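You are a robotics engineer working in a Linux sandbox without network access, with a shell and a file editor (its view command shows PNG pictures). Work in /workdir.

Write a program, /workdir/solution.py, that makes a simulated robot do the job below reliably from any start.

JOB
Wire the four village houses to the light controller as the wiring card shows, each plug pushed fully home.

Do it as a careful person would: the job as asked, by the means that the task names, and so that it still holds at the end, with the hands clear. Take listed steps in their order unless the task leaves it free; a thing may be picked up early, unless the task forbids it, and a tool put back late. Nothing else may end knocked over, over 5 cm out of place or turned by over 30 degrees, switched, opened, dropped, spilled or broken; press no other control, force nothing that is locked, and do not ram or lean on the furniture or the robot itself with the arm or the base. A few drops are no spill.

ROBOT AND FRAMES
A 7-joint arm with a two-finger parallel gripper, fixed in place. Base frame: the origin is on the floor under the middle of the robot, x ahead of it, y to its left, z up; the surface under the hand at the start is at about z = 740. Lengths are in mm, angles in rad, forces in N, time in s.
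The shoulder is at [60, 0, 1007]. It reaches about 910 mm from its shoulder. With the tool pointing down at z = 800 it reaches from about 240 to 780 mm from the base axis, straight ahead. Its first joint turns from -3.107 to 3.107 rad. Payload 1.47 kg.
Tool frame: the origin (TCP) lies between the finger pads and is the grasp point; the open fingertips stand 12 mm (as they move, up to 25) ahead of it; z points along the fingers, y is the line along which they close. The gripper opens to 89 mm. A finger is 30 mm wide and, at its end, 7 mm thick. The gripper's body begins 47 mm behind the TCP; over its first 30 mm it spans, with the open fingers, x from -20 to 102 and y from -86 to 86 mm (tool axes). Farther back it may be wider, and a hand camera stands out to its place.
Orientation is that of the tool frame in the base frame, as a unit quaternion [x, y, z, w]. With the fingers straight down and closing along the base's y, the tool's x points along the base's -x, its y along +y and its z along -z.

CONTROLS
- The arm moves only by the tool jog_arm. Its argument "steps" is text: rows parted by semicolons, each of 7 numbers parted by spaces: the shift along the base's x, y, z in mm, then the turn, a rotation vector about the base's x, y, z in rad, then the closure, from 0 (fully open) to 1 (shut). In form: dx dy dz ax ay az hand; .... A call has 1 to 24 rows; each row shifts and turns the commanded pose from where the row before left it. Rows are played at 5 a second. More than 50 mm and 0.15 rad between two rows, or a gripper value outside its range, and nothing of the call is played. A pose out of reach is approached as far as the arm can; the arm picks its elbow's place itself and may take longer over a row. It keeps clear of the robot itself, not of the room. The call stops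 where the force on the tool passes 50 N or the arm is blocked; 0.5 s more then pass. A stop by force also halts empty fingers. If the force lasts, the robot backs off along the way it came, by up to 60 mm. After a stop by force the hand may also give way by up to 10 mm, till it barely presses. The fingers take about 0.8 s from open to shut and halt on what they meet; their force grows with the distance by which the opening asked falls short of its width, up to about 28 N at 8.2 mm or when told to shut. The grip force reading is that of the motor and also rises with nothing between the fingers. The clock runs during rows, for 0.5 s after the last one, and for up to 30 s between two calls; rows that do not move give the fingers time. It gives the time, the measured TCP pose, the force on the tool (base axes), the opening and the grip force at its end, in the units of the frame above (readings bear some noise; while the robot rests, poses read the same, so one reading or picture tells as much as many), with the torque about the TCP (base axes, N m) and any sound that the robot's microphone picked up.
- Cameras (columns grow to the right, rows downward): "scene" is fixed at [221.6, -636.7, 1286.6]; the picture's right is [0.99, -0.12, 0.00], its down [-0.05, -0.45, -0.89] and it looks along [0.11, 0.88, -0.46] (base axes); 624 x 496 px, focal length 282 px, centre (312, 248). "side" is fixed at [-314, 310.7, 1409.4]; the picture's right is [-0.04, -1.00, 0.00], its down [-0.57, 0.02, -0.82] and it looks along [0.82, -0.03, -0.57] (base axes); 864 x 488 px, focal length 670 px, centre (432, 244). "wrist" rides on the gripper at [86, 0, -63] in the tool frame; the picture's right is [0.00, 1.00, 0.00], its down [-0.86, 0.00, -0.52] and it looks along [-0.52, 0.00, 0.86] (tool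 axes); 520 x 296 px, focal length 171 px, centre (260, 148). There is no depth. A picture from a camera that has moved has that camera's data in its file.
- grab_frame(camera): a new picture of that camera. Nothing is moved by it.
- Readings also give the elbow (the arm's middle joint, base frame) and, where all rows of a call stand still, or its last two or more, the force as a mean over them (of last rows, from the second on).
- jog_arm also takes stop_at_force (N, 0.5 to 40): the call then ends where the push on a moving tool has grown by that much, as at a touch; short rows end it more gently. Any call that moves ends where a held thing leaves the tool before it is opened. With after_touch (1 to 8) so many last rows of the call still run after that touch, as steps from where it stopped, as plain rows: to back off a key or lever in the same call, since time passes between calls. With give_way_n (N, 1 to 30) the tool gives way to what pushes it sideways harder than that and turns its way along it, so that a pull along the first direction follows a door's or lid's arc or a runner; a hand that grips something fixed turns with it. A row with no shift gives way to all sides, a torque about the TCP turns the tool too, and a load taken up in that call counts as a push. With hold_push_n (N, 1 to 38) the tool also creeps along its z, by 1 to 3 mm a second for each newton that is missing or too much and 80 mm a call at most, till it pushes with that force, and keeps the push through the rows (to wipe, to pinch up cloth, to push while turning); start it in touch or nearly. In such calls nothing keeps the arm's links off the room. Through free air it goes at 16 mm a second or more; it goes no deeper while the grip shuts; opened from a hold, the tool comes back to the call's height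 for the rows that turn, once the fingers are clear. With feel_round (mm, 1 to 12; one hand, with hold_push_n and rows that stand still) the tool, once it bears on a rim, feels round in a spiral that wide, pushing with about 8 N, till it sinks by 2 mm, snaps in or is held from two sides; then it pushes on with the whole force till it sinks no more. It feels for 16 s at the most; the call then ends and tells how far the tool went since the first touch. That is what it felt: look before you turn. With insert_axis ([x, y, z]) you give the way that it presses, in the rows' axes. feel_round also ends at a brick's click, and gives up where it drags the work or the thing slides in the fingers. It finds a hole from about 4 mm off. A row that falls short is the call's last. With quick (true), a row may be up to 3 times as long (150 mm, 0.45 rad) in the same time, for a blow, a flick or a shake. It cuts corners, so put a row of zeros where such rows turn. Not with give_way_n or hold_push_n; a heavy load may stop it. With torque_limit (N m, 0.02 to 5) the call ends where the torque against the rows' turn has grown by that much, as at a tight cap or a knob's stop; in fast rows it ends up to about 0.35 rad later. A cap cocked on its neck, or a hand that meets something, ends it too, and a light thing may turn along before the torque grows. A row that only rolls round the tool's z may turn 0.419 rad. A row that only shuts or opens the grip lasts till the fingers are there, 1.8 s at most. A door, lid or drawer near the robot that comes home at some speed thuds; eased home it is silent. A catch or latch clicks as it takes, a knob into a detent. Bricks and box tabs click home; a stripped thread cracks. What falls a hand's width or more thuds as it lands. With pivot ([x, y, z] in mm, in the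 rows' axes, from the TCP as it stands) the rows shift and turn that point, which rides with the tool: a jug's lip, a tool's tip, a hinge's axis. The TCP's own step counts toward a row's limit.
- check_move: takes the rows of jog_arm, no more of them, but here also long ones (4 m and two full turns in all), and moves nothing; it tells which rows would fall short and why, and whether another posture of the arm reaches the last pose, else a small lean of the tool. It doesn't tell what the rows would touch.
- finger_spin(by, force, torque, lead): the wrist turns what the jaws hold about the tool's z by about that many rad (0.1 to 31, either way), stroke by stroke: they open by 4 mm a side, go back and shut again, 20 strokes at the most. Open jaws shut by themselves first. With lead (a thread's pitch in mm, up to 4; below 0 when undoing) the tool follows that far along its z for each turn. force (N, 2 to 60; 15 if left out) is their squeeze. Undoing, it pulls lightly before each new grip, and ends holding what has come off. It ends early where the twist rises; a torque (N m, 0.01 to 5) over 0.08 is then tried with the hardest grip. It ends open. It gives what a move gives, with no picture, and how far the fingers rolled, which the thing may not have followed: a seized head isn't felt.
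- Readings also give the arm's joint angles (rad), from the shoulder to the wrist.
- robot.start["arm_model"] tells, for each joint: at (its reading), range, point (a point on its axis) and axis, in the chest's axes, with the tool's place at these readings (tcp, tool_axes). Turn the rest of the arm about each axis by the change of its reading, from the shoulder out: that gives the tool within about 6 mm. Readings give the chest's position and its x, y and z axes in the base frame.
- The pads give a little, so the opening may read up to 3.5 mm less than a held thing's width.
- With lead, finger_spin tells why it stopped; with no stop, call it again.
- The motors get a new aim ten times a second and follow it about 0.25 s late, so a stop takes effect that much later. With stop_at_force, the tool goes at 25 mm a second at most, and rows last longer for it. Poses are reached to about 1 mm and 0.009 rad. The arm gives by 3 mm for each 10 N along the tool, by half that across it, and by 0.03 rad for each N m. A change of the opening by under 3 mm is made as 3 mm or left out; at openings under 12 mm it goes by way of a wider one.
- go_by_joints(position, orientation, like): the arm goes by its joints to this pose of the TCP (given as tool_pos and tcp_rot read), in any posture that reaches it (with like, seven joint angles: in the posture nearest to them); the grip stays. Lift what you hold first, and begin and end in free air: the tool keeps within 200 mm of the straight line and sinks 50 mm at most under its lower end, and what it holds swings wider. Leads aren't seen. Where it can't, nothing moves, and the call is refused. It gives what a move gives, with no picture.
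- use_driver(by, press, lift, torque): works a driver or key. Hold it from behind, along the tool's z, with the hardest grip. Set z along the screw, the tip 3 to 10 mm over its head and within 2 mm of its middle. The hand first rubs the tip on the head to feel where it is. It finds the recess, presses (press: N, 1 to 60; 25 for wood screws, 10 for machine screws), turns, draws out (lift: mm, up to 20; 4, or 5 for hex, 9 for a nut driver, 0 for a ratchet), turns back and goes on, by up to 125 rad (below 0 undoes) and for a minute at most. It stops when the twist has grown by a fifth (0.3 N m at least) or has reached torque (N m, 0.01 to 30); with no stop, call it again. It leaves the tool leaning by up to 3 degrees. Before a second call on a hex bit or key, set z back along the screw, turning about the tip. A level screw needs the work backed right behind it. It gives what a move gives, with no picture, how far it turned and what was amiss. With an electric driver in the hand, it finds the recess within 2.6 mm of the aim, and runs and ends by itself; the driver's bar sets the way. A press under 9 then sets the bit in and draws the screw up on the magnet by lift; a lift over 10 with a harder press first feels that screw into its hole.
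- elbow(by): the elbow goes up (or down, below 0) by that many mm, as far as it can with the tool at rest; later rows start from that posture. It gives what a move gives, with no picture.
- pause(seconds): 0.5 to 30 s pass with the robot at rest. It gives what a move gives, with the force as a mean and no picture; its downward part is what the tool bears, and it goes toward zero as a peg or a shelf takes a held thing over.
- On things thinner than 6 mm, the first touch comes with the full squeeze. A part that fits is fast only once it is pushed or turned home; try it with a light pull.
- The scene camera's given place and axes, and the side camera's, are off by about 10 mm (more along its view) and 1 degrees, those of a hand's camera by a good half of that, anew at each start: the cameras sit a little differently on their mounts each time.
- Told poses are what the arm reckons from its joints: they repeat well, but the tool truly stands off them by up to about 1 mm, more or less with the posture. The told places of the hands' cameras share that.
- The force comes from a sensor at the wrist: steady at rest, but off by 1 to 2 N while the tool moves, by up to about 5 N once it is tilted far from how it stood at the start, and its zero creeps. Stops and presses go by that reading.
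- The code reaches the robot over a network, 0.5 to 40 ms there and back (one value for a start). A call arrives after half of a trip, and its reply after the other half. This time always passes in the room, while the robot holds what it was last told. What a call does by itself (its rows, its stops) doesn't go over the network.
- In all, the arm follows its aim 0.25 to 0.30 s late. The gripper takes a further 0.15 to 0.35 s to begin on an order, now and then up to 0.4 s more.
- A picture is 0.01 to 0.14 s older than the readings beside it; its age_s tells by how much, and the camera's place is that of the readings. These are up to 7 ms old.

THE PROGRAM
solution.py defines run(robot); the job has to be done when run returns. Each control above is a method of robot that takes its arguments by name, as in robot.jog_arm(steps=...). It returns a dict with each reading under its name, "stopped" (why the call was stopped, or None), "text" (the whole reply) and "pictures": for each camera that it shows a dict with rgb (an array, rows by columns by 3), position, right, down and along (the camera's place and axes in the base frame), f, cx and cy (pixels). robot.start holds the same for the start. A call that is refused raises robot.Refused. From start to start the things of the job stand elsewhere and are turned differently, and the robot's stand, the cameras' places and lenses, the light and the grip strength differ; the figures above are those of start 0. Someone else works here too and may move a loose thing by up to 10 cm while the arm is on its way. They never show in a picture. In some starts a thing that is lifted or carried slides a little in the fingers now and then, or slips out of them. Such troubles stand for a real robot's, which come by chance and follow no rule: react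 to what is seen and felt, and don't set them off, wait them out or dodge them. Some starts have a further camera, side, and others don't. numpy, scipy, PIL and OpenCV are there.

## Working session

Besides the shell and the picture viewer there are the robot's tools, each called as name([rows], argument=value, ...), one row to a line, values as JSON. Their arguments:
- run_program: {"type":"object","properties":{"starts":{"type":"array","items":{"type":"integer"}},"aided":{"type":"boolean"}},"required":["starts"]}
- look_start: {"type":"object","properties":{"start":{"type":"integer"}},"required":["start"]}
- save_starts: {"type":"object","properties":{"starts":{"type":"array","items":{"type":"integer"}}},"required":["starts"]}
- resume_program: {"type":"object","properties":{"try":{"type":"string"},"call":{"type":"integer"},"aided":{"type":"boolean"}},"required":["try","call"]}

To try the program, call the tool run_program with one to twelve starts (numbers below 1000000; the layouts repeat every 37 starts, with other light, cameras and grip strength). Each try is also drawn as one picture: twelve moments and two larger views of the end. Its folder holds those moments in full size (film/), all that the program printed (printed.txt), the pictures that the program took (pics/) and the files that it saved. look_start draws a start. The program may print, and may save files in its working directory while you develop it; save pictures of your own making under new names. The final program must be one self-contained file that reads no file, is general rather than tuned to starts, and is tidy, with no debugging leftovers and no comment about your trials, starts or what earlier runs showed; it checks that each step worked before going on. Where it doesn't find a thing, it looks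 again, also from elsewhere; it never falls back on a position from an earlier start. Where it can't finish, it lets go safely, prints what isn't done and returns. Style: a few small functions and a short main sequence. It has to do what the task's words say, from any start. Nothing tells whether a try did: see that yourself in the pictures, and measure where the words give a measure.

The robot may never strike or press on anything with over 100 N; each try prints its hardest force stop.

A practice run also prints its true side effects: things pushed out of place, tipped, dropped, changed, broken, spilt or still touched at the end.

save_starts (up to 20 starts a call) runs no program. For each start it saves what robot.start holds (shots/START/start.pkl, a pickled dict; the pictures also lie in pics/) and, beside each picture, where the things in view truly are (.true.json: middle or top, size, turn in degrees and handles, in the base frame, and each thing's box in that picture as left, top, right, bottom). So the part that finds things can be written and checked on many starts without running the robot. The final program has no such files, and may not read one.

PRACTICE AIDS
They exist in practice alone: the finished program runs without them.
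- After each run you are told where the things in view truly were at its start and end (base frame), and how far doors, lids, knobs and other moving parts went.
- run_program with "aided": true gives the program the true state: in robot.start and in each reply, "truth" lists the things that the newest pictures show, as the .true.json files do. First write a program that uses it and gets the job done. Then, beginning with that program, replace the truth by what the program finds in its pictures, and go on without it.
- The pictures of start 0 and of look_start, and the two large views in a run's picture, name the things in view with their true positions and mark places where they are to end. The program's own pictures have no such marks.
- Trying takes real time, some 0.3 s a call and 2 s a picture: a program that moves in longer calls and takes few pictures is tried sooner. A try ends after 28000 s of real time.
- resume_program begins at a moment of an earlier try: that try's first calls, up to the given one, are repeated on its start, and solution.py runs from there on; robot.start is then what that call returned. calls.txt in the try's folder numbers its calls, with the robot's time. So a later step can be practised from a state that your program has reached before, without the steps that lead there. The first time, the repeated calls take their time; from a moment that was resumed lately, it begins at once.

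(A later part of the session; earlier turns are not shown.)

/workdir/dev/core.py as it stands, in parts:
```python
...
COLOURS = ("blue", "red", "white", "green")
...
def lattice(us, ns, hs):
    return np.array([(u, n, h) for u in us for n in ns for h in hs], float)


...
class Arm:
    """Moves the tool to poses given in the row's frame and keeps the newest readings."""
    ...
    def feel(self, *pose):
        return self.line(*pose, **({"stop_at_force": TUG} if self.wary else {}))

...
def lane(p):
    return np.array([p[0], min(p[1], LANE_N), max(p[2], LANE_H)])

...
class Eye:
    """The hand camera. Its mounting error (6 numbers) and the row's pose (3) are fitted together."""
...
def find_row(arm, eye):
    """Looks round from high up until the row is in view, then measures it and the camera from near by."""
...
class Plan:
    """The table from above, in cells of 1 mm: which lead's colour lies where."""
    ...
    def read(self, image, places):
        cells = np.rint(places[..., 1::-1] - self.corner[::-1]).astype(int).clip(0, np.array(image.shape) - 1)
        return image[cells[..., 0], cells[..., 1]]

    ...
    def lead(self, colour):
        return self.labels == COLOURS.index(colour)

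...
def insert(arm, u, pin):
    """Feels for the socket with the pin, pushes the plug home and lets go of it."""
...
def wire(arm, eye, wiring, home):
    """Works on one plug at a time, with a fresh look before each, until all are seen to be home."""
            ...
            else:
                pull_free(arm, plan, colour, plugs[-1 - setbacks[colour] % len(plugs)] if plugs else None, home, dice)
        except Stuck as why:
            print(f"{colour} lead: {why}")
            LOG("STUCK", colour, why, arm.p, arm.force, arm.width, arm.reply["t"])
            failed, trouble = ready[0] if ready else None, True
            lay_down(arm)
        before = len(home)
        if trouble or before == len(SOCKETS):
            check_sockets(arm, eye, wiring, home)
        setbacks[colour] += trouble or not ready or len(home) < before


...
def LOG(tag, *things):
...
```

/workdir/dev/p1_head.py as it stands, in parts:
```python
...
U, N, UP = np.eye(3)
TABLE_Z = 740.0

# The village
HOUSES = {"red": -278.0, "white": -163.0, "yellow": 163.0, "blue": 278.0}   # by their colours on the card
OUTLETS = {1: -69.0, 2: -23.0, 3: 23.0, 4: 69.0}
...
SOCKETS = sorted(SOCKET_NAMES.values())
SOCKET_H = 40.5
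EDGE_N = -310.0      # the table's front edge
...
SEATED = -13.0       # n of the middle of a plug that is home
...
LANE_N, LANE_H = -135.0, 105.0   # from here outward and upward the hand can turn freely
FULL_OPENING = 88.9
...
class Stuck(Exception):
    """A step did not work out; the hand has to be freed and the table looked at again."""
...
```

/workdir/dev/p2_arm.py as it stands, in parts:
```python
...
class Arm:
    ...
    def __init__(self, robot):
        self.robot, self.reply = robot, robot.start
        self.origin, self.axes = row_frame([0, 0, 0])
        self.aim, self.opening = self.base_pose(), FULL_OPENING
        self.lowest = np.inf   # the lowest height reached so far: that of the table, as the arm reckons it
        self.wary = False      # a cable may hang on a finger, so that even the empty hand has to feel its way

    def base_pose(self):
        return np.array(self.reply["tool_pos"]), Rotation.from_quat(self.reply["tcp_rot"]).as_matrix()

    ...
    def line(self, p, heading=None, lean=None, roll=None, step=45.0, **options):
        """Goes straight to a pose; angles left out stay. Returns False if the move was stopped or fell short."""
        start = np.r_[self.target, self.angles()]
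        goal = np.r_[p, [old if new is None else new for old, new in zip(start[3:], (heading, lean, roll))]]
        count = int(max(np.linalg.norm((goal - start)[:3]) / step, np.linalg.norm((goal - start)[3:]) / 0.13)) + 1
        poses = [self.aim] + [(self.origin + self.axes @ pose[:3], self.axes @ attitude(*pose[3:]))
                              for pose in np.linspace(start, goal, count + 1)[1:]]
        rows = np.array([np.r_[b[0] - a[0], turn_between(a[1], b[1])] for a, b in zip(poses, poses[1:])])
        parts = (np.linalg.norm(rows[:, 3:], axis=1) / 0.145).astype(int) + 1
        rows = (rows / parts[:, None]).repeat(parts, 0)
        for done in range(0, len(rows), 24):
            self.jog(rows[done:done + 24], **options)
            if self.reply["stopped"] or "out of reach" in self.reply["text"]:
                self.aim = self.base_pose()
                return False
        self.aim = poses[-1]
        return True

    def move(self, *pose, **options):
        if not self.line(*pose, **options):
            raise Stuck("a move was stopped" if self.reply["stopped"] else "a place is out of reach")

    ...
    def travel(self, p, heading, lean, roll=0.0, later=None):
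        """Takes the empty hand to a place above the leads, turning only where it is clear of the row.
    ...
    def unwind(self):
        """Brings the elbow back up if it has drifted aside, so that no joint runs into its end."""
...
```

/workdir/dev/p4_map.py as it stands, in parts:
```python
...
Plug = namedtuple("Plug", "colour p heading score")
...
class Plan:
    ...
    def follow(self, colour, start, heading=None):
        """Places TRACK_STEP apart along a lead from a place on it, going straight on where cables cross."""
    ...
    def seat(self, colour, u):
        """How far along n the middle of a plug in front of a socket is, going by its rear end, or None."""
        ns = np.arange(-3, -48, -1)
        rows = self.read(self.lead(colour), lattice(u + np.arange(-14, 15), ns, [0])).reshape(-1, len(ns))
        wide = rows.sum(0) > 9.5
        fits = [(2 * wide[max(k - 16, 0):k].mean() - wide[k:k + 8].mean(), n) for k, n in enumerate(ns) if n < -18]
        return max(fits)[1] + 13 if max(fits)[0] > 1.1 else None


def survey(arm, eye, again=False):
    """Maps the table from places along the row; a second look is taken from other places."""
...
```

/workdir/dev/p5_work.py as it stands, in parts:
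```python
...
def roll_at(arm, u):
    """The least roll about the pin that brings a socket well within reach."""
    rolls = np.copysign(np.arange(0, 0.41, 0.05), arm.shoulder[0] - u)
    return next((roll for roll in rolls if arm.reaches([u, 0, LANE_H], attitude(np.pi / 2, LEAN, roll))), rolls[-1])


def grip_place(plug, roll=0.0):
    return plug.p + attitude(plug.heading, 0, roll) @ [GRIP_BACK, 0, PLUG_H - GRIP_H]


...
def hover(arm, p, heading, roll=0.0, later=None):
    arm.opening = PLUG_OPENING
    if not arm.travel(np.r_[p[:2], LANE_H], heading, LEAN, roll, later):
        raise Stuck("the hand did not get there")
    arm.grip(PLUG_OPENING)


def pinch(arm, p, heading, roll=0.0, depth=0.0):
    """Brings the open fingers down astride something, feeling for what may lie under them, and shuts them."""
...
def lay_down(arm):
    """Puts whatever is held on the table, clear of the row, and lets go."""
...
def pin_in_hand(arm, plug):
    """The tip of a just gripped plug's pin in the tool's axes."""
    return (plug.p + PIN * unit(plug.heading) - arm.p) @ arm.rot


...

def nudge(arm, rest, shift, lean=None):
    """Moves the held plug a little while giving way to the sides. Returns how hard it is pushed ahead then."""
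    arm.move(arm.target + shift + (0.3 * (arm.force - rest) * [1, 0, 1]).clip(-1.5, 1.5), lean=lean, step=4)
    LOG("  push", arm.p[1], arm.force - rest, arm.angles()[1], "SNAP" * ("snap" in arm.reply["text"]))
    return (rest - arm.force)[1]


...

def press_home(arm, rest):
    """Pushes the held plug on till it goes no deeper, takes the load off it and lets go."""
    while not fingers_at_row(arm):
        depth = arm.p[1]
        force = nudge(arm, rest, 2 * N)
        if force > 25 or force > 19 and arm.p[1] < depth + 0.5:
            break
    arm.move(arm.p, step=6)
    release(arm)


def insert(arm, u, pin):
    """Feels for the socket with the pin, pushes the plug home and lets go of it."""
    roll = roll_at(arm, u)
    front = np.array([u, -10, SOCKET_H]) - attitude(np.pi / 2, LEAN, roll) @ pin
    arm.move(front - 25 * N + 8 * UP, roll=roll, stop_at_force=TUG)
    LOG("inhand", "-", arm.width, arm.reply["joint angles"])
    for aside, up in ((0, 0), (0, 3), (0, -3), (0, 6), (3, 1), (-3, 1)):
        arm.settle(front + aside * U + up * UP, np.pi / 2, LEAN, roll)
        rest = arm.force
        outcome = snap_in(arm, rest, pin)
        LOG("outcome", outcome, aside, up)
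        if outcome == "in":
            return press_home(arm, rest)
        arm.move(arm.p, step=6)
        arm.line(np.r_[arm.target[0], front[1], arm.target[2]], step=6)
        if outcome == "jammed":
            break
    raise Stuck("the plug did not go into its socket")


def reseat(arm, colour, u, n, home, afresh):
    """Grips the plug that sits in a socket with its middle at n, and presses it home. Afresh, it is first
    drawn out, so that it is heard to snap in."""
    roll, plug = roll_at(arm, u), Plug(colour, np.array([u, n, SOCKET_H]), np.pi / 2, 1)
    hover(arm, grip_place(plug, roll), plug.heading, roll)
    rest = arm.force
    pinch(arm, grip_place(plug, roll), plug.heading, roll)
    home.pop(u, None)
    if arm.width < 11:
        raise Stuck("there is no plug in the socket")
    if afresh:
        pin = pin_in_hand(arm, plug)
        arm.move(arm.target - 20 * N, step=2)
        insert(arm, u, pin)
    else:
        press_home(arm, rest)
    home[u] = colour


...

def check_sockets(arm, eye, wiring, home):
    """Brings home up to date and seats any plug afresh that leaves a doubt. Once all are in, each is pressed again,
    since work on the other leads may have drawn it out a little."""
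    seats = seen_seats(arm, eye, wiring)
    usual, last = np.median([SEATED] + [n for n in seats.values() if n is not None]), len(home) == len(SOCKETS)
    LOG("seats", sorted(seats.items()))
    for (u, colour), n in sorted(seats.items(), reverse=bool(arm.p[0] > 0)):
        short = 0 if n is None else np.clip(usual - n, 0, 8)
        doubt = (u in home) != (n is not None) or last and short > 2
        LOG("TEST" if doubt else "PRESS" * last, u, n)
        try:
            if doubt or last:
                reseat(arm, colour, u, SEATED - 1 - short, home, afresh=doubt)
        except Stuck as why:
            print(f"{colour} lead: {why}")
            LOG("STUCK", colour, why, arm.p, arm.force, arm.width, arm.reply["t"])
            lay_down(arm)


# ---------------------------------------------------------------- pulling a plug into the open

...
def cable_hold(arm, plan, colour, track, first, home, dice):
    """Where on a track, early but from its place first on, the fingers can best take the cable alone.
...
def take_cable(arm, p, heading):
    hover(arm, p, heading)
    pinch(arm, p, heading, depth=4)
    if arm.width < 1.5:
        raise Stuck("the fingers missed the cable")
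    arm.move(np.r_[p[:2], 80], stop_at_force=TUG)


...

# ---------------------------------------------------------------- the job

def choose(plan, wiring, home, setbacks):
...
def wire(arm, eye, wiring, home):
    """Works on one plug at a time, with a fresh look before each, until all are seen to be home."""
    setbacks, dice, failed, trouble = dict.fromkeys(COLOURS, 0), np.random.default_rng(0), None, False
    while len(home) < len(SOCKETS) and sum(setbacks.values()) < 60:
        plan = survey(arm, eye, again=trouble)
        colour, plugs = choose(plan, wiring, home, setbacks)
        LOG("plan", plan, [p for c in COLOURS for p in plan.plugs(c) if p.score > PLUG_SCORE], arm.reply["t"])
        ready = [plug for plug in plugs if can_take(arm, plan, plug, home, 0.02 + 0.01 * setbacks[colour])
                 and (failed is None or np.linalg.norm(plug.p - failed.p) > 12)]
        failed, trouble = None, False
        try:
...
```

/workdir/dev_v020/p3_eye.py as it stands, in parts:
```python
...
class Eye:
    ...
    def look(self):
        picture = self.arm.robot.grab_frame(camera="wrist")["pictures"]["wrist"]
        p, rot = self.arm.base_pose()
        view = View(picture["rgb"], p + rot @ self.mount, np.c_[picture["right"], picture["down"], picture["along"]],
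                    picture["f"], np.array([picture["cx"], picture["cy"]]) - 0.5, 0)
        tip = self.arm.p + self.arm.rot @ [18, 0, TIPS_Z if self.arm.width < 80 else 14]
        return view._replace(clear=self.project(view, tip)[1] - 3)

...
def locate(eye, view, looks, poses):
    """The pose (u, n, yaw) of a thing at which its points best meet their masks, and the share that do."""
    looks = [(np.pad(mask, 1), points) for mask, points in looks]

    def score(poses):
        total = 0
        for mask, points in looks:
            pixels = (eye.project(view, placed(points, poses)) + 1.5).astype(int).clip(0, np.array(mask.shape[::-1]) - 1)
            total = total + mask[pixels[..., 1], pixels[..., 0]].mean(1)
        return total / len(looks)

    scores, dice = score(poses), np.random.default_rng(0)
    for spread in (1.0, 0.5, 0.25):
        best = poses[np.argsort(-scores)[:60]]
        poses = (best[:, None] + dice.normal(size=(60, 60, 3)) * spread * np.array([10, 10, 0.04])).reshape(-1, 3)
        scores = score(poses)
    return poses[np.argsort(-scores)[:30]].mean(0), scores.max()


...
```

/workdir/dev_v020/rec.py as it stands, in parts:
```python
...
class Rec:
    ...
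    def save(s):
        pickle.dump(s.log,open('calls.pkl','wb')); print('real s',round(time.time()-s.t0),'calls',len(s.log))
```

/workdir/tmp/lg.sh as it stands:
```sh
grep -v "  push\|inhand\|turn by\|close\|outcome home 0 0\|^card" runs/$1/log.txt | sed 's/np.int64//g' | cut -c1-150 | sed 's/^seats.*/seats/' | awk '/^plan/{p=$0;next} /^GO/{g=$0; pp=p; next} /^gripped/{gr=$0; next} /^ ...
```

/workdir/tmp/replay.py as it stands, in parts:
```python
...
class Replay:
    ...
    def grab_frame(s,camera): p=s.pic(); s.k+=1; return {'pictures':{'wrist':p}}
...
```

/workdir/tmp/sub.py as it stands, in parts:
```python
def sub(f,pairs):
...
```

View /workdir/tmp/a.png

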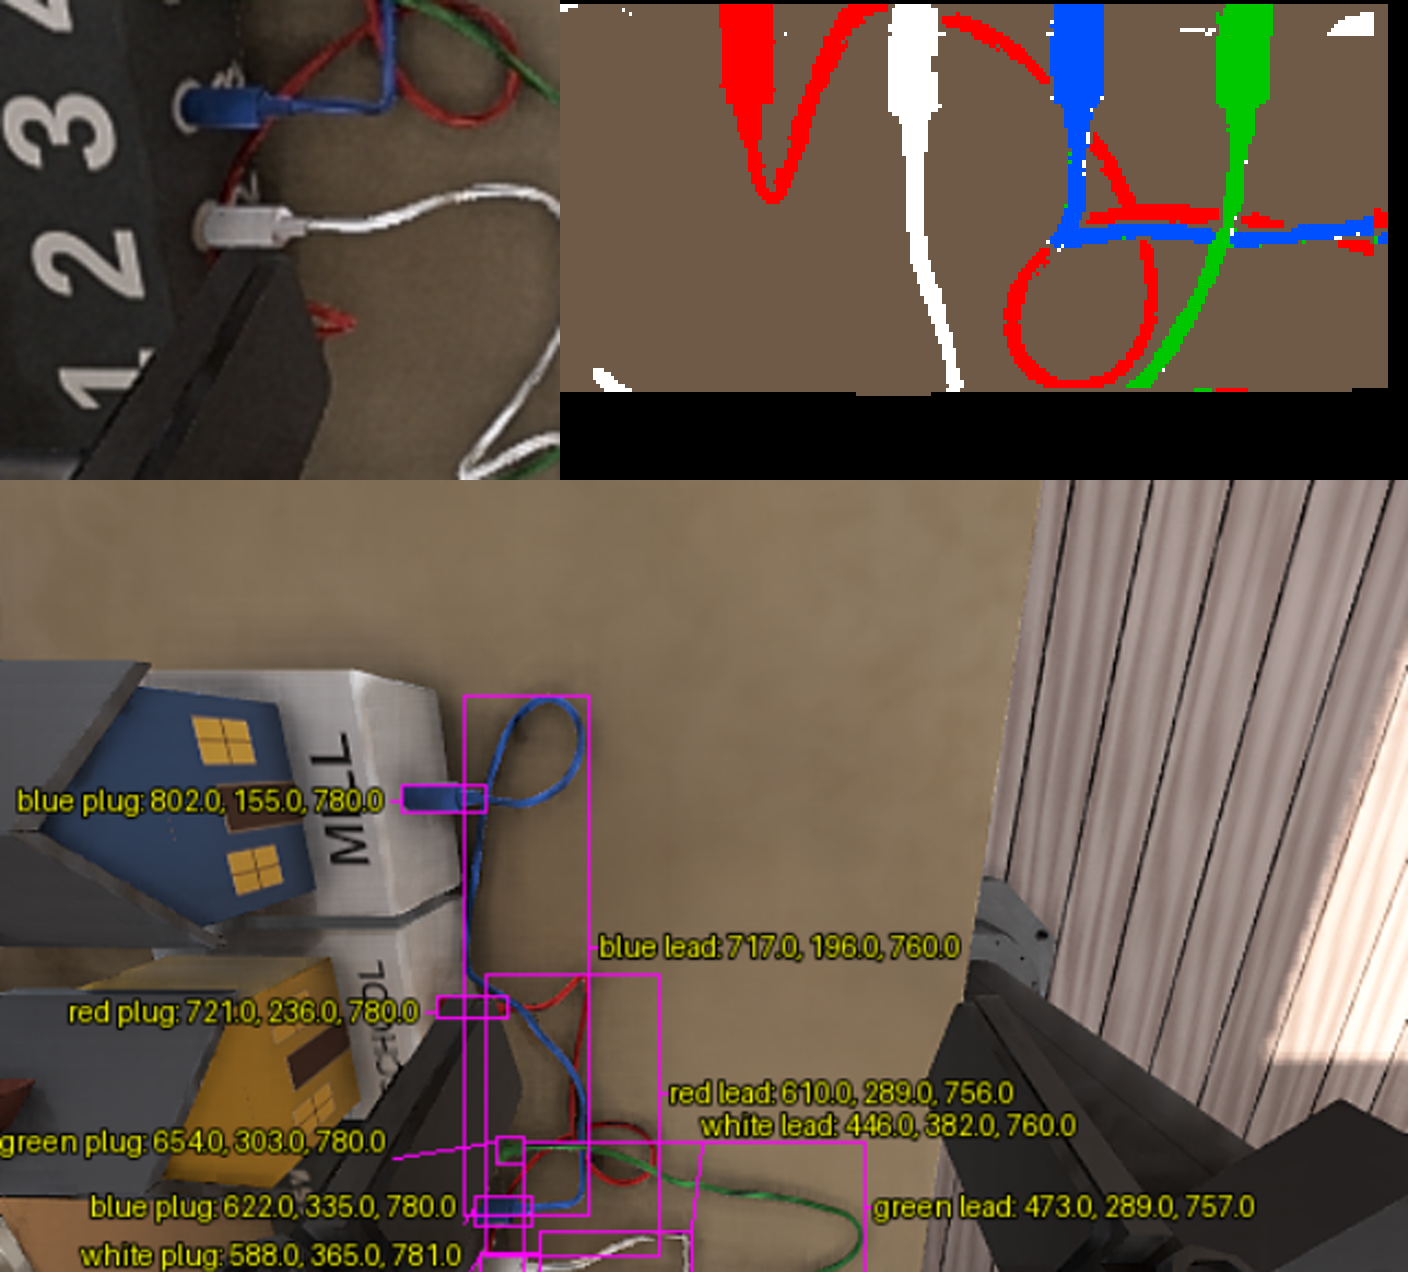

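```bash
cd /workdir; cat dev/p8_log.py; cat dev/wrapper.py; cat mk.sh; ls runs | tail -45 | tr '\n' ' '; for d in runs/022_* runs/026_*; do grep "^seats" $d/log.txt | tail -1 | sed 's/np.int64//g; s/[a-z]//g' | python3 -c "
import sys,re
s=sys.stdin.read(); print('$d', re.findall(r'\), \(?(-?\d+|N)', s))"; done
```

```text
# ---- development only
np.set_printoptions(precision=1, suppress=True, linewidth=200)
_PAL = np.array([[255,80,0],[0,0,255],[255,255,255],[0,200,0],[70,90,110],[0,0,0]], np.uint8)
_count = [0]
def LOG(tag, *things):
    out = []
    for k, t in enumerate(things):
        if isinstance(t, Plan):
            im = np.ascontiguousarray(_PAL[t.labels])
            for p in things[k + 1]:
                c = placed(np.array([[-12.5,-8,0],[13.5,-8,0],[25,0,0],[13.5,8,0],[-12.5,8,0]]), np.array([[*p.p[:2], p.heading]]))[0,:,:2] - t.corner
                cv2.polylines(im, [np.rint(c).astype(np.int32)], True, (0,255,255), 1)
            _count[0] += 1; name = '%03d_%s' % (_count[0], tag)
            cv2.imwrite(name + '.png', im[::-1]); out.append(name)
            import pickle; t.labels = t.labels.astype(np.uint8); pickle.dump((t.labels, t.corner), open(name + '.pkl', 'wb'))
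        elif isinstance(t, View):
            _count[0] += 1; name = '%03d_%s' % (_count[0], tag)
            cv2.imwrite(name + '.png', t.rgb[:, :, ::-1]); out.append(name)
        elif isinstance(t, list) and t and isinstance(t[0], Plug):
            out.append(' '.join('%s(%.0f,%.0f,%.0f|%.2f)' % (p.colour[0], *p.p[:2], np.degrees(wrap(p.heading)), p.score) for p in t))
        elif isinstance(t, float):
            out.append('%.2f' % t)
        else:
            out.append(t)
    with open('log.txt', 'a') as f: print(tag, *out, file=f)
import sys; sys.path.insert(0,'/workdir/dev')
from rec import Rec
import core
def run(robot):
    r=Rec(robot)
    try: core.run(r)
    finally: r.save()
cd /workdir && cat dev/p1_head.py dev/p2_arm.py dev/p3_eye.py dev/p4_map.py dev/p5_work.py dev/p8_log.py > dev/core.py && python3 -c "
import sys; sys.path.insert(0,'dev'); import core"
019_start574 019_start732 019_start75 019_start85 020_start106 020_start108 020_start111 020_start113 020_start116 020_start118 020_start123 020_start127 020_start131 020_start132 020_start134 020_start136 021_start108 021_start111 021_start140 021_start143 021_start145 021_start147 021_start158 021_start162 021_start165 021_start166 021_start167 021_start170 022_start108 022_start147 023_start108 024_start108 025_start108 026_start140 026_start148 026_start149 026_start159 026_start161 026_start177 026_start179 026_start180 026_start181 026_start182 026_start183 026_start184 runs/022_start108 ['-14', '-16', '-14', '-14', '-15', '-15', '-16', '-14']
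runs/022_start147 ['-14', '-14', '-14', '-14', '-15', '-15', '-13', '-13']
runs/026_start140 ['-10', '-15', '-15', '-14', '-15', '-15', '-14', '-15']
runs/026_start148 ['-14', '-14', '-21', '-15', '-14', '-15', '-14', '-13']
runs/026_start149 ['-15', '-14', '-14', '-13', '-14', '-14', '-14', '-14']
runs/026_start159 ['-12', '-15', '-14', '-15', '-14', '-14', '-14', '-13']
runs/026_start161 ['-12', '-14', '-14', '-17', '-15', '-15', '-15', '-12']
runs/026_start177 ['-13', '-13', '-14', '-14', '-13', '-13', '-15', '-13']
runs/026_start179 ['-15', '-15', '-14', '-14', '-13', '-13', '-14', '-14']
runs/026_start180 ['-14', '-15', '-14', '-15', '-15', '-15', '-14', '-14']
runs/026_start181 ['-15', '-14', '-14', '-14', '-14', '-14', '-16', '-14']
runs/026_start182 ['-15', '-16', '-20', '-13', '-13', '-14', '-14', '-14']
runs/026_start183 ['-13', '-13', '-16', '-13', '-15', '-13', '-14', '-14']
runs/026_start184 ['-13', '-16', '-14', '-14', '-14', '-15', '-16', '-14']
```

```bash
cd /workdir; cat > tmp/seatm.py <<'E'
import cv2,glob,sys,numpy as np
ims=[]
for d in sys.argv[1:]:
    fs=sorted(glob.glob(d+'/*_seatplan.png'))
    if not fs: continue
    im=cv2.imread(fs[-1])[:60]; im=cv2.resize(im,None,fx=2,fy=2,interpolation=cv2.INTER_NEAREST); cv2.putText(im,d[5:],(3,115),0,.45,(255,0,255),1)
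    ims.append(cv2.copyMakeBorder(im,0,2,0,0,cv2.BORDER_CONSTANT))
cv2.imwrite('tmp/a.png',np.vstack(ims))
E
python3 tmp/seatm.py runs/022_* runs/026_*
```

```text
(no output)
```

View /workdir/tmp/a.png

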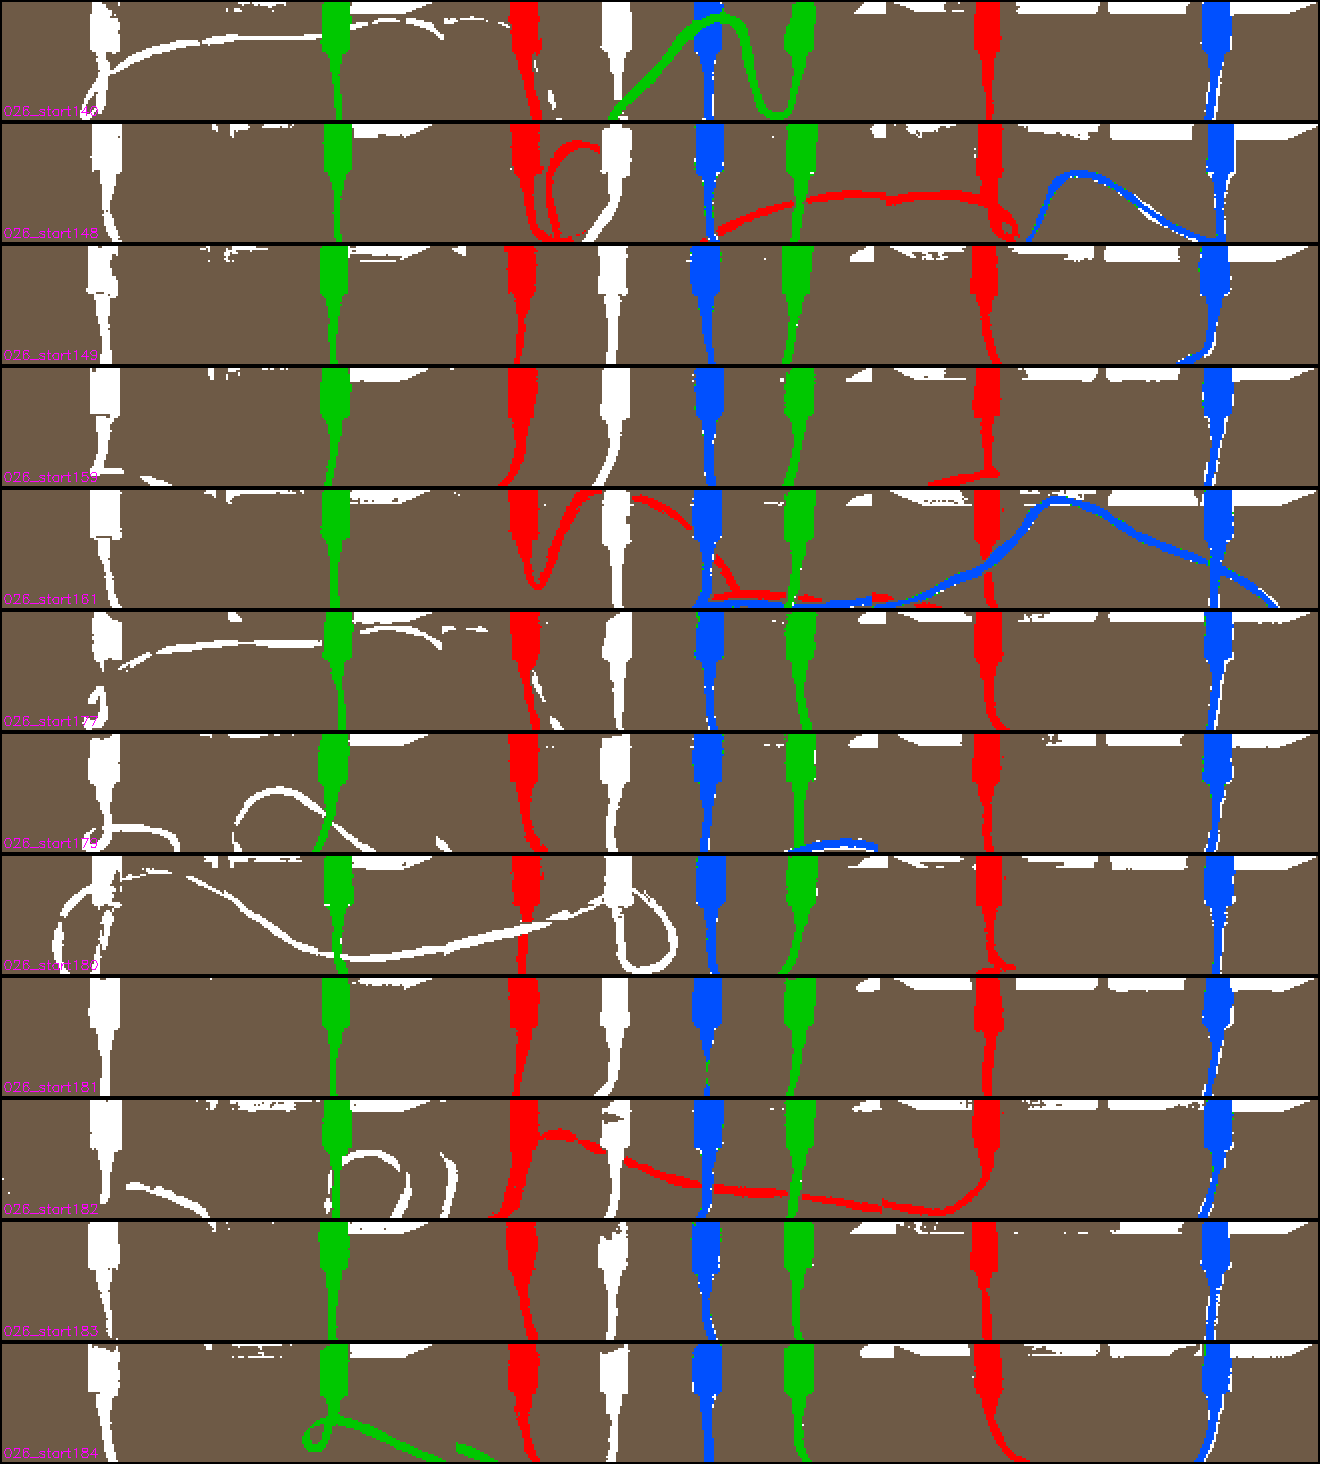

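```bash
cd /workdir; cat dev/x5.py; cat dev/rec.py; cat tmp/sub.py; cat tmp/assemble.py; grep -n "grab_frame" runs/026_start161/calls.txt | tail -32 | cut -c1-60 | tr '\n' ';'; cat tmp/replay.py
```

```text
import numpy as np, core
from core import *
def probe(robot):
    """From a moment with a plug in front of its socket: the new insertion, then a half drawn plug, then the checks."""
    arm=Arm(robot); p=arm.base_pose()[0]
    yaw,u,colour=(-np.pi/4,-69,'red') if p[1]>200 else (-np.pi/2,-23,'white')
    axes=turn(UP*yaw); o=p+axes@[-u,41,0]; arm.origin,arm.axes=row_frame([o[0],o[1],yaw]); arm.opening=0
    def show(tag):
        r=robot.grab_frame(camera='wrist'); T=r['truth']; T=T['things'] if isinstance(T,dict) else T
        for t in T:
            if t['name']==colour+' plug': LOG('TRUE',tag,(np.array(t['centre'])-arm.origin)@arm.axes,t['tilt'])
    show('start'); home={}
    try: insert(arm,u,(np.array([u,-10,SOCKET_H])-arm.p)@arm.rot); home[u]=colour
    except Stuck as e: LOG('STUCK',e); lay_down(arm); show('failed'); return
    show('inserted')
    for pull,afresh in ((7.5,False),(8.5,True)):
        g=grip_place(Plug(colour,np.array([u,SEATED,SOCKET_H]),np.pi/2,1)); hover(arm,g,np.pi/2); pinch(arm,g,np.pi/2)
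        n0=arm.p[1]
        while arm.p[1]>n0-(2.5 if afresh else 1.2): arm.move(arm.target-0.7*N)
        n=SEATED+arm.p[1]-n0; arm.move(arm.p); release(arm); show('pulled')
        reseat(arm,colour,u,(n if afresh else SEATED)-1,home,afresh); show('reseated')
"""Development wrapper: records calls and the truth, and hides the truth from the program."""
import pickle, time, traceback
class Rec:
    def __init__(s,robot):
        s._r=robot; s.Refused=robot.Refused; s.log=[]; s.truths=[]; s.truth=robot.start.get('truth')
        s.start={k:v for k,v in robot.start.items() if k!='truth'}; s.t0=time.time()
    def __getattr__(s,name):
        f=getattr(s._r,name)
        def call(**kw):
            t0=time.time()
            try: r=f(**kw)
            except s.Refused as e:
                s.log.append((name,kw,str(e))); raise
            r['real']=time.time()-t0
            if 'truth' in r:
                s.truth=r['truth']
                if name=='grab_frame': s.truths.append(r['truth'])
            s.log.append((name,kw,{k:v for k,v in r.items() if k!='pictures'}))
            return {k:v for k,v in r.items() if k!='truth'}
        return call
    def save(s):
        pickle.dump(s.log,open('calls.pkl','wb')); print('real s',round(time.time()-s.t0),'calls',len(s.log))
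def sub(f,pairs):
    s=open(f).read()
    for a,b in pairs:
        if isinstance(a,tuple):
            i=s.index(a[0]); j=s.index(a[1],i); s=s[:i]+b+s[j:]; continue
        assert s.count(a)==1,(f,a,s.count(a))
        s=s.replace(a,b)
    open(f,'w').write(s)
import re,sys
src=''.join(open(f'/workdir/dev/{p}.py').read() for p in ('p1_head','p2_arm','p3_eye','p4_map','p5_work'))
out=[l for l in src.split('\n') if not re.match(r'\s*LOG\(',l) and not l.rstrip().endswith('# LOG')]
txt='\n'.join(out)
txt=re.sub(r'\n+(# -{20,})',r'\n\n\n\1',txt)
open(sys.argv[1],'w').write(txt.rstrip('\n')+'\n')
compile(txt,'x','exec')
print(len(txt.split('\n')),'lines; longest',max(map(len,txt.split('\n'))))
226:226 430.4 s grab_frame;230:230 439.5 s grab_frame;257:257 482.3 s grab_frame;260:260 484.9 s grab_frame;263:263 487.4 s grab_frame;266:266 489.6 s grab_frame;270:270 496.5 s grab_frame;306:306 561.9 s grab_frame;311:311 576.2 s grab_frame;316:316 590.5 s grab_frame;320:320 600.5 s grab_frame;323:323 609.3 s grab_frame;326:326 619.7 s grab_frame;329:329 630.0 s grab_frame;334:334 636.5 s grab_frame;361:361 682.8 s grab_frame;363:363 684.7 s grab_frame;365:365 687.2 s grab_frame;367:367 688.9 s grab_frame;370:370 694.4 s grab_frame;394:394 736.3 s grab_frame;396:396 737.9 s grab_frame;398:398 739.9 s grab_frame;400:400 741.5 s grab_frame;403:403 747.2 s grab_frame;427:427 792.0 s grab_frame;431:431 796.8 s grab_frame;435:435 800.2 s grab_frame;584:584 1003.7 s grab_frame;587:587 1006.4 s grab_frame;590:590 1008.9 s grab_frame;593:593 1011.8 s grab_frame;import pickle,json,numpy as np,cv2
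class Replay:
    class Refused(Exception): pass
    def __init__(s,d):
        s.d=d; s.L=pickle.load(open(d+'/calls.pkl','rb')); s.g=[i for i,c in enumerate(s.L) if c[0]=='grab_frame']; s.k=0
        import glob,re; s.files=sorted(glob.glob(d+'/pics/*_wrist.png'),key=lambda f:int(f.split('/')[-1].split('_')[0]))[1:]; assert len(s.files)==len(s.g),(len(s.files),len(s.g))
        s.start=dict(s.state(),pictures={'wrist':s.pic()})
    def state(s):
        i=s.g[s.k]
        while s.L[i][0]=='grab_frame' or isinstance(s.L[i][2],str): i-=1
        return dict(s.L[i][2],stopped=None,text='')
    def pic(s):
        b=s.files[s.k][:-4]; p=json.load(open(b+'.json')); p['rgb']=np.ascontiguousarray(cv2.imread(b+'.png')[:,:,::-1]); return p
    def grab_frame(s,camera): p=s.pic(); s.k+=1; return {'pictures':{'wrist':p}}
    def jog_arm(s,**kw): return s.state()
    elbow=go_by_joints=jog_arm
```

```bash
cd /workdir; cat > tmp/seat2.py <<'E'
import sys,glob,pickle,numpy as np; sys.path.insert(0,'dev')
import core; from core import *
def load(f):
    P=Plan.__new__(Plan); P.labels,P.corner=pickle.load(open(f,'rb')); return P
def seat(self, colour, u):
    ns = np.arange(-3, -48, -1)
    rows = self.read(self.lead(colour), lattice(u + np.arange(-14, 15), ns, [0])).reshape(-1, len(ns))
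    middle = 7 + np.convolve(rows[:, 4:20].sum(1), 1 - (np.arange(-7, 8) / 8) ** 2, "valid").argmax()
    wide = rows[middle - 6:middle - 4].any(0) & rows[middle + 5:middle + 7].any(0) & (rows[middle - 4:middle + 5].sum(0) > 4)
    fits = [(2 * wide[max(k - 16, 0):k].mean() - wide[k:k + 8].mean(), n) for k, n in enumerate(ns) if n < -18]
    return max(fits)[1] + 13 if max(fits)[0] > 1.1 else None
def cable_at(self, u):
    flanks = [lattice(u + side * np.arange(10, 16), np.arange(-8, 0), [0]) for side in (-1, 1)]
    return [(colour,[round(self.read(self.lead(colour), flank).mean(),2) for flank in flanks]) for colour in COLOURS if all(self.read(self.lead(colour), flank).mean() > 0.05 for flank in flanks)]
W={-278:'white',-163:'green',-69:'red',-23:'white',23:'blue',69:'green',163:'red',278:'blue'}
fs=sorted(glob.glob('runs/*/*_seatplan.pkl')); print(len(fs))
for f in fs:
    P=load(f); a=[P.seat(c,u) for u,c in W.items()]; b=[seat(P,c,u) for u,c in W.items()]
    s=lambda v:' '.join('  .' if x is None else '%3d'%x for x in v)
    print(f[5:-13].ljust(18),s(a),'|',s(b),[(u,cable_at(P,u)) for u in W if cable_at(P,u)] or '')
E
python3 tmp/seat2.py | sed 's/np.float64//g' | cut -c1-170
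```

```text
43
026_start140/014   -15   .   . -14 -15   .   . -14 | -10   .   . -13 -14   .   . -14 [(-163, [('white', [(0.75), (0.77)])]), (163, [('white', [(0.75), (0.73)])])]
026_start140/017   -16   .   . -14 -14   .   . -14 | -14   .   . -14 -13   .   . -14 [(-163, [('white', [(0.75), (0.77)])]), (163, [('white', [(0.62), (0.65)])])]
026_start140/026   -13   . -15 -15 -15   . -13 -14 | -13   . -14 -14 -14   . -13 -14 [(-163, [('white', [(0.75), (0.75)])])]
026_start140/030   -10   . -17 -15 -14   . -14 -14 | -14   . -15 -15 -14   . -14 -14 [(-163, [('white', [(0.75), (0.75)])])]
026_start140/033   -22   . -16 -15 -15   . -12 -14 | -14   . -15 -14 -14   . -12 -14 [(-163, [('white', [(0.75), (0.75)])])]
026_start140/036   -10   . -15 -14 -15   . -12 -14 | -13   . -15 -14 -15   . -12 -14 [(-163, [('white', [(0.75), (0.75)])])]
026_start140/039   -24   . -14 -14 -15   . -14 -14 | -14   . -13 -14 -14   . -13 -13 [(-163, [('white', [(0.75), (0.75)])])]
026_start140/042   -25   . -14 -14 -15   . -14 -15 |  -6   . -13 -14 -14   . -14 -14 [(-163, [('white', [(0.75), (0.75)])]), (278, [('white', [(0.1), (0.88)])])]
026_start140/045   -10 -15 -14 -15 -15   . -14 -15 | -24 -14 -14 -14 -14   . -14 -14 [(163, [('white', [(0.15), (0.08)])])]
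026_start140/048   -13 -16 -17 -15 -14   . -14 -14 | -13 -16 -13 -14 -14   . -14 -14 [(-163, [('white', [(0.17), (0.88)])])]
026_start140/050   -11 -16 -16 -14 -14   . -14 -15 | -13 -16 -15 -14 -14   . -13 -14 [(-163, [('white', [(0.06), (0.75)])]), (163, [('white', [(0.46), (0.1)])])]
026_start140/053   -14 -15 -15 -14 -16   . -13 -14 | -14 -15 -15 -14 -14   . -13 -14 [(-163, [('white', [(0.29), (0.73)])])]
026_start140/055   -10 -15 -16 -15 -14   . -13 -14 | -23 -15 -13 -13 -14   . -13 -14 
026_start140/058   -15 -15 -15 -15 -15   . -15 -14 | -15 -15 -15 -15 -15   . -13 -14 [(-163, [('white', [(0.33), (0.81)])])]
026_start140/060   -14 -15 -15 -14 -15   . -14 -14 | -14 -14 -14 -14 -14   . -13 -14 
026_start140/063   -10 -15 -15 -14 -15 -15 -14 -15 | -14 -14 -15 -14 -14 -14 -13 -14 [(163, [('white', [(0.1), (0.06)])]), (278, [('white', [(0.06), (0.75)])])]
026_start148/015     .   . -24 -15 -15   . -14 -14 |   .   . -15 -13 -15   . -14 -14 [(-163, [('white', [(0.25), (0.52)])]), (278, [('white', [(0.88), (0.88)])])]
026_start148/023   -14 -14 -21 -15 -14 -15 -14 -13 | -12 -13 -14 -14 -13 -13 -15 -13 [(278, [('white', [(0.46), (0.88)])])]
026_start149/023   -15 -14 -14 -13 -14 -14 -14 -14 | -13 -14 -13 -13 -14 -13 -13 -13 [(163, [('white', [(0.25), (0.21)])])]
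026_start159/020     . -14 -14 -14 -15 -14 -13 -13 |   . -14 -13 -14 -14 -13 -13 -13 
026_start159/023     . -14 -15 -14 -14 -14 -14 -13 |   . -14 -13 -14 -13 -14 -13 -13 
026_start159/026   -12 -15 -14 -15 -14 -14 -14 -13 | -12 -14 -14 -15 -14 -13 -13 -13 
026_start161/016   -13   . -14   . -14   . -14 -13 | -13   . -14   . -14   . -14 -16 [(-163, [('white', [(0.35), (0.48)])]), (-23, [('red', [(0.54), (0.5)])]), (278, [('w
026_start161/023   -12 -14 -14 -17 -15 -15 -15 -12 | -12 -14 -14 -17 -14 -14 -14 -14 [(-23, [('red', [(0.48), (0.44)])]), (278, [('white', [(0.73), (0.88)])])]
026_start177/014   -14   .   . -13 -13   .   . -13 | -14   .   . -13 -13   .   . -13 [(-163, [('white', [(0.75), (0.75)])]), (163, [('white', [(0.48), (0.58)])]), (278, [
026_start177/025   -13 -13 -14 -14 -13 -13 -15 -13 | -13 -13 -13 -13 -13 -13 -14 -12 [(278, [('white', [(0.62), (0.62)])])]
026_start179/022     . -13 -14 -14 -15 -14 -15 -14 |   . -13 -14 -14 -14 -13 -14 -13 [(278, [('white', [(0.12), (0.88)])])]
026_start179/024     . -14 -14 -14 -14 -14 -15 -14 |   . -13 -13 -13 -13 -12 -14 -13 [(-163, [('white', [(0.06), (0.88)])])]
026_start179/027   -15 -15 -14 -14 -13 -13 -14 -14 | -14 -14 -13 -14 -13 -13 -14 -13 
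026_start180/019     . -14 -15   . -14 -15 -15 -15 |   . -14 -13   . -13 -14 -14 -13 [(163, [('white', [(0.19), (0.1)])]), (278, [('white', [(0.08), (0.88)])])]
026_start180/025   -14 -15 -14 -15 -15 -15 -14 -14 | -10 -13 -14 -14 -14 -14 -14 -14 
026_start181/023   -14 -15 -15 -14 -14 -14 -14 -14 | -14 -14 -14 -14 -13 -13 -13 -13 [(-163, [('white', [(0.19), (0.83)])]), (278, [('white', [(0.12), (0.83)])])]
026_start181/025   -15 -14 -14 -14 -14 -14 -16 -14 | -14 -14 -14 -14 -14 -13 -16 -13 [(163, [('white', [(0.75), (0.12)])])]
026_start182/006     .   .   .   .   .   . -14   . |   .   .   .   .   .   . -14   . [(-163, [('white', [(0.4), (0.65)])]), (278, [('white', [(0.71), (0.73)])])]
026_start182/023   -15 -16 -20 -13 -13 -14 -14 -14 | -14 -15 -14 -13 -13 -13 -13 -14 [(-163, [('white', [(0.08), (0.73)])]), (278, [('white', [(0.25), (0.75)])])]
026_start183/011     .   . -14   . -13   . -13   . |   .   . -13   . -13   . -13   . [(-163, [('white', [(0.58), (0.75)])]), (278, [('white', [(0.75), (0.75)])])]
026_start183/014     .   . -15   . -14   . -13   . |   .   . -14   . -13   . -12   . [(-163, [('white', [(0.54), (0.75)])]), (278, [('white', [(0.75), (0.75)])])]
026_start183/024   -13 -14 -14 -13 -14   . -15   . | -14 -13 -13 -12 -13   . -12   . [(278, [('white', [(0.75), (0.75)])])]
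026_start183/029   -12 -13 -13 -13 -16 -14 -14   . | -12 -13 -13 -13 -15 -14 -13   . [(163, [('white', [(0.15), (0.06)])]), (278, [('white', [(0.88), (0.85)])])]
026_start183/034   -13 -13 -16 -13 -15 -13 -14 -14 | -12 -13 -14 -13 -15 -12 -14 -13 
026_start184/010     .   . -15   . -15   . -14   . |   .   . -14   . -15   . -13   . [(-163, [('white', [(0.88), (0.88)])]), (278, [('white', [(0.88), (0.88)])])]
026_start184/021     .   . -15   . -15 -15 -14 -14 |   .   . -14   . -15 -14 -14 -13 [(-163, [('white', [(0.88), (0.88)])]), (163, [('white', [(0.58), (0.06)])]), (278, [
026_start184/029   -13 -16 -14 -14 -14 -15 -16 -14 | -13 -15 -13 -13 -14 -14 -14 -13 [(278, [('white', [(0.17), (0.85)])])]
```

```bash
cd /workdir; cp -r dev dev_v026; cat > tmp/ed.py <<'E'
import sys,re; sys.path.insert(0,'tmp')
from sub import sub
sub('dev/p1_head.py',[('TABLE_Z = 740.0\n','TABLE_Z = 740.0\nDICE = np.random.default_rng(0)\n')])
sub('dev/p3_eye.py',[('scores, dice = score(poses), np.random.default_rng(0)','scores = score(poses)'),('dice.normal','DICE.normal')])
sub('dev/p2_arm.py',[
("        self.wary = False ","        self.unloaded = self.force   # the force reading when the tool last stood in free air\n        self.wary = False "),
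('''                break
            self.aim = self.base_pose()
''','''                break
            self.aim = self.base_pose()
        self.unloaded = self.force
'''),
])
sub('dev/p4_map.py',[
('''        wide = rows.sum(0) > 9.5
''','''        middle = 7 + np.convolve(rows[:, 4:20].sum(1), 1 - (np.arange(-7, 8) / 8) ** 2, "valid").argmax()
        left, core, right = np.split(rows[middle - 6:middle + 7], [2, 11])
        wide = left.any(0) & (core.sum(0) > 4) & right.any(0)
'''),
('''> 1.1 else None
''','''> 1.1 else None

    def cable_across(self, u):
        """The colour of a cable that runs along the face across a socket, or None. White doesn't show on a house."""
        flanks = np.array([lattice(u + side * np.arange(10, 16), np.arange(-8, 0), [0]) for side in (-1, 1)])
        return next((colour for colour in COLOURS if (colour != "white" or u in OUTLETS.values())
                     and self.read(self.lead(colour), flanks).mean(1).min() > 0.15), None)
''')])
s=open('dev/p5_work.py').read()
s=s.replace(', dice)',')').replace('dice.','DICE.')
s=s.replace('(arm, rest, ','(arm, ').replace('(arm, rest)','(arm)')
open('dev/p5_work.py','w').write(s)
sub('dev/p5_work.py',[
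('0.3 * (arm.force - rest)','0.3 * (arm.force - arm.unloaded)'),
('arm.p[1], arm.force - rest,','arm.p[1], arm.force - arm.unloaded,'),
('return (rest - arm.force)[1]','return (arm.unloaded - arm.force)[1]'),
('''        rest = arm.force
        outcome''','''        outcome'''),
(('def reseat(','# ---------------------------------------------------------------- pulling a plug'),'''def grip_seated(arm, plug, home):
    """Grips a plug that sits in a socket. Returns where its pin is in the hand."""
    roll = roll_at(arm, plug.p[0])
    hover(arm, grip_place(plug, roll), plug.heading, roll)
    pinch(arm, grip_place(plug, roll), plug.heading, roll)
    home.pop(plug.p[0], None)
    if arm.width < 11:
        raise Stuck("there is no plug in the socket")
    return pin_in_hand(arm, plug)


def unplug(arm, plug, home):
    pin = grip_seated(arm, plug, home)
    arm.move(arm.target - 20 * N, step=2)
    return pin


'''),
('''# ---------------------------------------------------------------- the job
''','''def draw_away(arm, plan, colour, u, home):
    """Takes a cable in front of the socket that it lies against and draws it gently away from the row."""
    places = plan.places(plan.lead(colour))
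    if not len(places):
        raise Stuck("the cable in its way is not in view")
    start = places[np.linalg.norm(places - [u, -75], axis=1).argmin()]
    p, heading, _ = cable_hold(arm, plan, colour, plan.follow(colour, start), 3, home)
    LOG("AWAY", colour, u, start, p, heading)
    take_cable(arm, p, heading)
    arm.line([p[0], max(p[1] - 140, EDGE_N + 60), 80], step=4, stop_at_force=4)
    LOG("drawn", arm.p, arm.force)
    lay_down(arm)


# ---------------------------------------------------------------- checking the sockets

def view_sockets(arm, eye):
    """Maps what is at the height of the sockets, looking down on them."""
    arm.opening, views = FULL_OPENING, []
    for u in sorted((-220, 0, 220), reverse=bool(arm.p[0] > 0)):
        arm.travel(np.array([u, -100, LANE_H + 15]), -np.pi / 2, -0.45)
        views.append(eye.look())
        arm.unwind()
    return Plan(eye, views, -330, 330, SOCKET_H)


def check_sockets(arm, eye, wiring, home, cleared):
    """Brings home up to date. A cable that a plug would pinch is drawn away (twice a socket at most), and a plug
    that leaves a doubt is put in afresh, so that it is heard to snap. Once all are in, each is pressed again,
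    since work on the other leads may have drawn it out a little."""
    plan = view_sockets(arm, eye)
    seats = {(u, colour): plan.seat(colour, u) for colour, sockets in wiring.items() for u in sockets}
    usual = np.median([SEATED] + [n for n in seats.values() if n is not None])
    LOG("seatplan", plan, [])
    LOG("seats", [(u, n if n is None else int(n), plan.cable_across(u)) for (u, _), n in sorted(seats.items())])
    for (u, colour), n in sorted(seats.items(), reverse=bool(arm.p[0] > 0)):
        seen, all_in, cable = n is not None, len(home) == len(SOCKETS), plan.cable_across(u)
        short = np.clip(usual - n, 0, 8) if seen else 0
        plug = Plug(colour, np.array([u, SEATED - 1 - short, SOCKET_H]), np.pi / 2, 1)
        try:
            if cable and (short > 1 or not seen) and cleared.count(u) < 2:
                LOG("CLEAR", u, n, cable)
                cleared.append(u)
                if seen or u in home:
                    unplug(arm, plug, home)
                    lay_down(arm)
                draw_away(arm, survey(arm, eye), cable, u, home)
            elif seen != (u in home) or all_in and short > 2:
                LOG("TEST", u, n)
                insert(arm, u, unplug(arm, plug, home))
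                home[u] = colour
            elif all_in:
                LOG("PRESS", u, n)
                grip_seated(arm, plug, home)
                press_home(arm)
                home[u] = colour
        except Stuck as why:
            print(f"{colour} lead: {why}")
            LOG("STUCK", colour, why, arm.p, arm.force, arm.width, arm.reply["t"])
            lay_down(arm)


# ---------------------------------------------------------------- the job
'''),
('setbacks, dice, failed, trouble = dict.fromkeys(COLOURS, 0), np.random.default_rng(0), None, False','setbacks, cleared, failed, trouble = dict.fromkeys(COLOURS, 0), [], None, False'),
('            check_sockets(arm, eye, wiring, home)\n','            check_sockets(arm, eye, wiring, home, cleared)\n'),
])
E
python3 tmp/ed.py && sh mk.sh && grep -n "dice\|rest\b" dev/p*.py; sed -n 396,440p runs/026_start161/calls.txt | cut -c1-70 | tail -22
```

```text
dev/p2_arm.py:54:    def rest(self):
dev/p2_arm.py:59:        self.rest()
dev/p3_eye.py:155:        arm.rest()
dev/p4_map.py:14:    """Which of TINTS each colour is nearest to, with shade allowed for."""
dev/p4_map.py:41:        self.labels, nearest = np.full(u.shape, UNSEEN), np.full(u.shape, np.inf)
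dev/p4_map.py:46:            better = seen & (distance < nearest)
dev/p4_map.py:50:                nearest[better] = distance[better]
dev/p4_map.py:71:        """What may be plugs of a colour, whole or half hidden, the clearest first."""
dev/p5_work.py:358:    first, then one that might slide off the table, then the one nearest to the row, before others cover it."""
419 775.7 s jog_arm
420 776.7 s jog_arm
421 778.3 s jog_arm
422 783.3 s jog_arm
423 785.0 s jog_arm
424 790.4 s jog_arm
425 791.2 s jog_arm
426 792.0 s jog_arm
427 792.0 s grab_frame
428 792.8 s jog_arm
429 795.2 s jog_arm
430 796.8 s jog_arm
431 796.8 s grab_frame
432 797.6 s jog_arm
433 799.2 s jog_arm
434 800.1 s jog_arm
435 800.2 s grab_frame
436 801.6 s jog_arm
437 807.0 s jog_arm
438 808.0 s jog_arm
439 809.1 s jog_arm
440 810.3 s jog_arm
```

```bash
cd /workdir; python3 - <<'E'
import sys; sys.path.insert(0,'tmp')
from sub import sub
sub('dev/p5_work.py',[('''        if trouble or before == len(SOCKETS):
            check_sockets(arm, eye, wiring, home, cleared)
        setbacks[colour] += trouble or not ready or len(home) < before
''','''        if trouble:
            check_sockets(arm, eye, wiring, home, cleared)
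        if len(home) == len(SOCKETS):
            check_sockets(arm, eye, wiring, home, cleared)
        setbacks[colour] += trouble or not ready or len(home) < before
''')])
E
sh mk.sh; cat > dev/x6.py <<'E'
import numpy as np, core
from core import *
def probe(robot):
    robot.start=dict(robot.start,pictures=robot.grab_frame(camera='wrist')['pictures'])
    arm=Arm(robot); eye=Eye(arm); find_row(arm,eye)
    wiring={'white':[-278.,-23.],'green':[-163.,69.],'red':[-69.,163.],'blue':[23.,278.]}
    home={u:c for c,us in wiring.items() for u in us}
    check_sockets(arm,eye,wiring,home,[])
    wire(arm,eye,wiring,home)
    arm.feel(np.r_[lane(arm.target)[:2], 250]); LOG('plan',survey(arm,eye),[]); LOG('home',home)
E
cat > solution.py <<'E'
import sys; sys.path.insert(0,'/workdir/dev')
from rec import Rec
import x6
def run(robot):
    r=Rec(robot)
    try: x6.probe(r)
    finally: r.save()
E
```

```text
(no output)
```

resume_program(try="026_start161", call=426)

```text
start 161: the program crashed; ended at 854 s after 28 calls; force stops 0; side effects: none; picture: runs/027_start161/film.png
truly, at the start (base frame, mm): white lead middle [290.0, 484.0, 742.0]; white plug middle [331.0, 337.0, 746.0], turned 24.0 degrees; white plug middle [371.0, 355.0, 746.0], turned 24.0 degrees; green lead middle [574.0, 190.0, 742.0]; green plug middle [420.0, 197.0, 746.0], turned 73.0 degrees; green plug middle [431.0, 240.0, 746.0], turned 76.0 degrees; red lead middle [414.0, 490.0, 742.0]; red plug middle [455.0, 353.0, 746.0], turned 9.0 degrees; red plug middle [499.0, 360.0, 746.0], turned 9.0 degrees; blue lead middle [590.0, 87.0, 743.0]; blue plug middle [504.0, 210.0, 750.0], turned 22.0 degrees; blue plug middle [541.0, 235.0, 747.0], turned 28.0 degrees
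truly, at the end (base frame, mm): white lead middle [447.0, 381.0, 760.0]; white plug middle [588.0, 366.0, 781.0], turned 134.0 degrees; white plug middle [409.0, 548.0, 780.0], turned 136.0 degrees; green lead middle [473.0, 289.0, 757.0]; green plug middle [490.0, 467.0, 780.0], turned -45.0 degrees; green plug middle [654.0, 303.0, 780.0], turned -46.0 degrees; red lead middle [611.0, 290.0, 756.0]; red plug middle [721.0, 236.0, 780.0], turned 134.0 degrees; red plug middle [557.0, 400.0, 780.0], turned 136.0 degrees; blue lead middle [717.0, 193.0, 763.0]; blue plug middle [622.0, 335.0, 780.0], turned -45.0 degrees; blue plug middle [802.0, 155.0, 780.0], turned 139.0 degrees
real s 67 calls 28
Traceback (most recent call last):
  File "solution.py", line 6, in run
    try: x6.probe(r)
         ~~~~~~~~^^^
  File "/workdir/dev/x6.py", line 5, in probe
    arm=Arm(robot); eye=Eye(arm); find_row(arm,eye)
                                  ~~~~~~~~^^^^^^^^^
  File "/workdir/dev/core.py", line 372, in find_row
    raise Stuck("the row of houses was not found")
core.Stuck: the row of houses was not found
```

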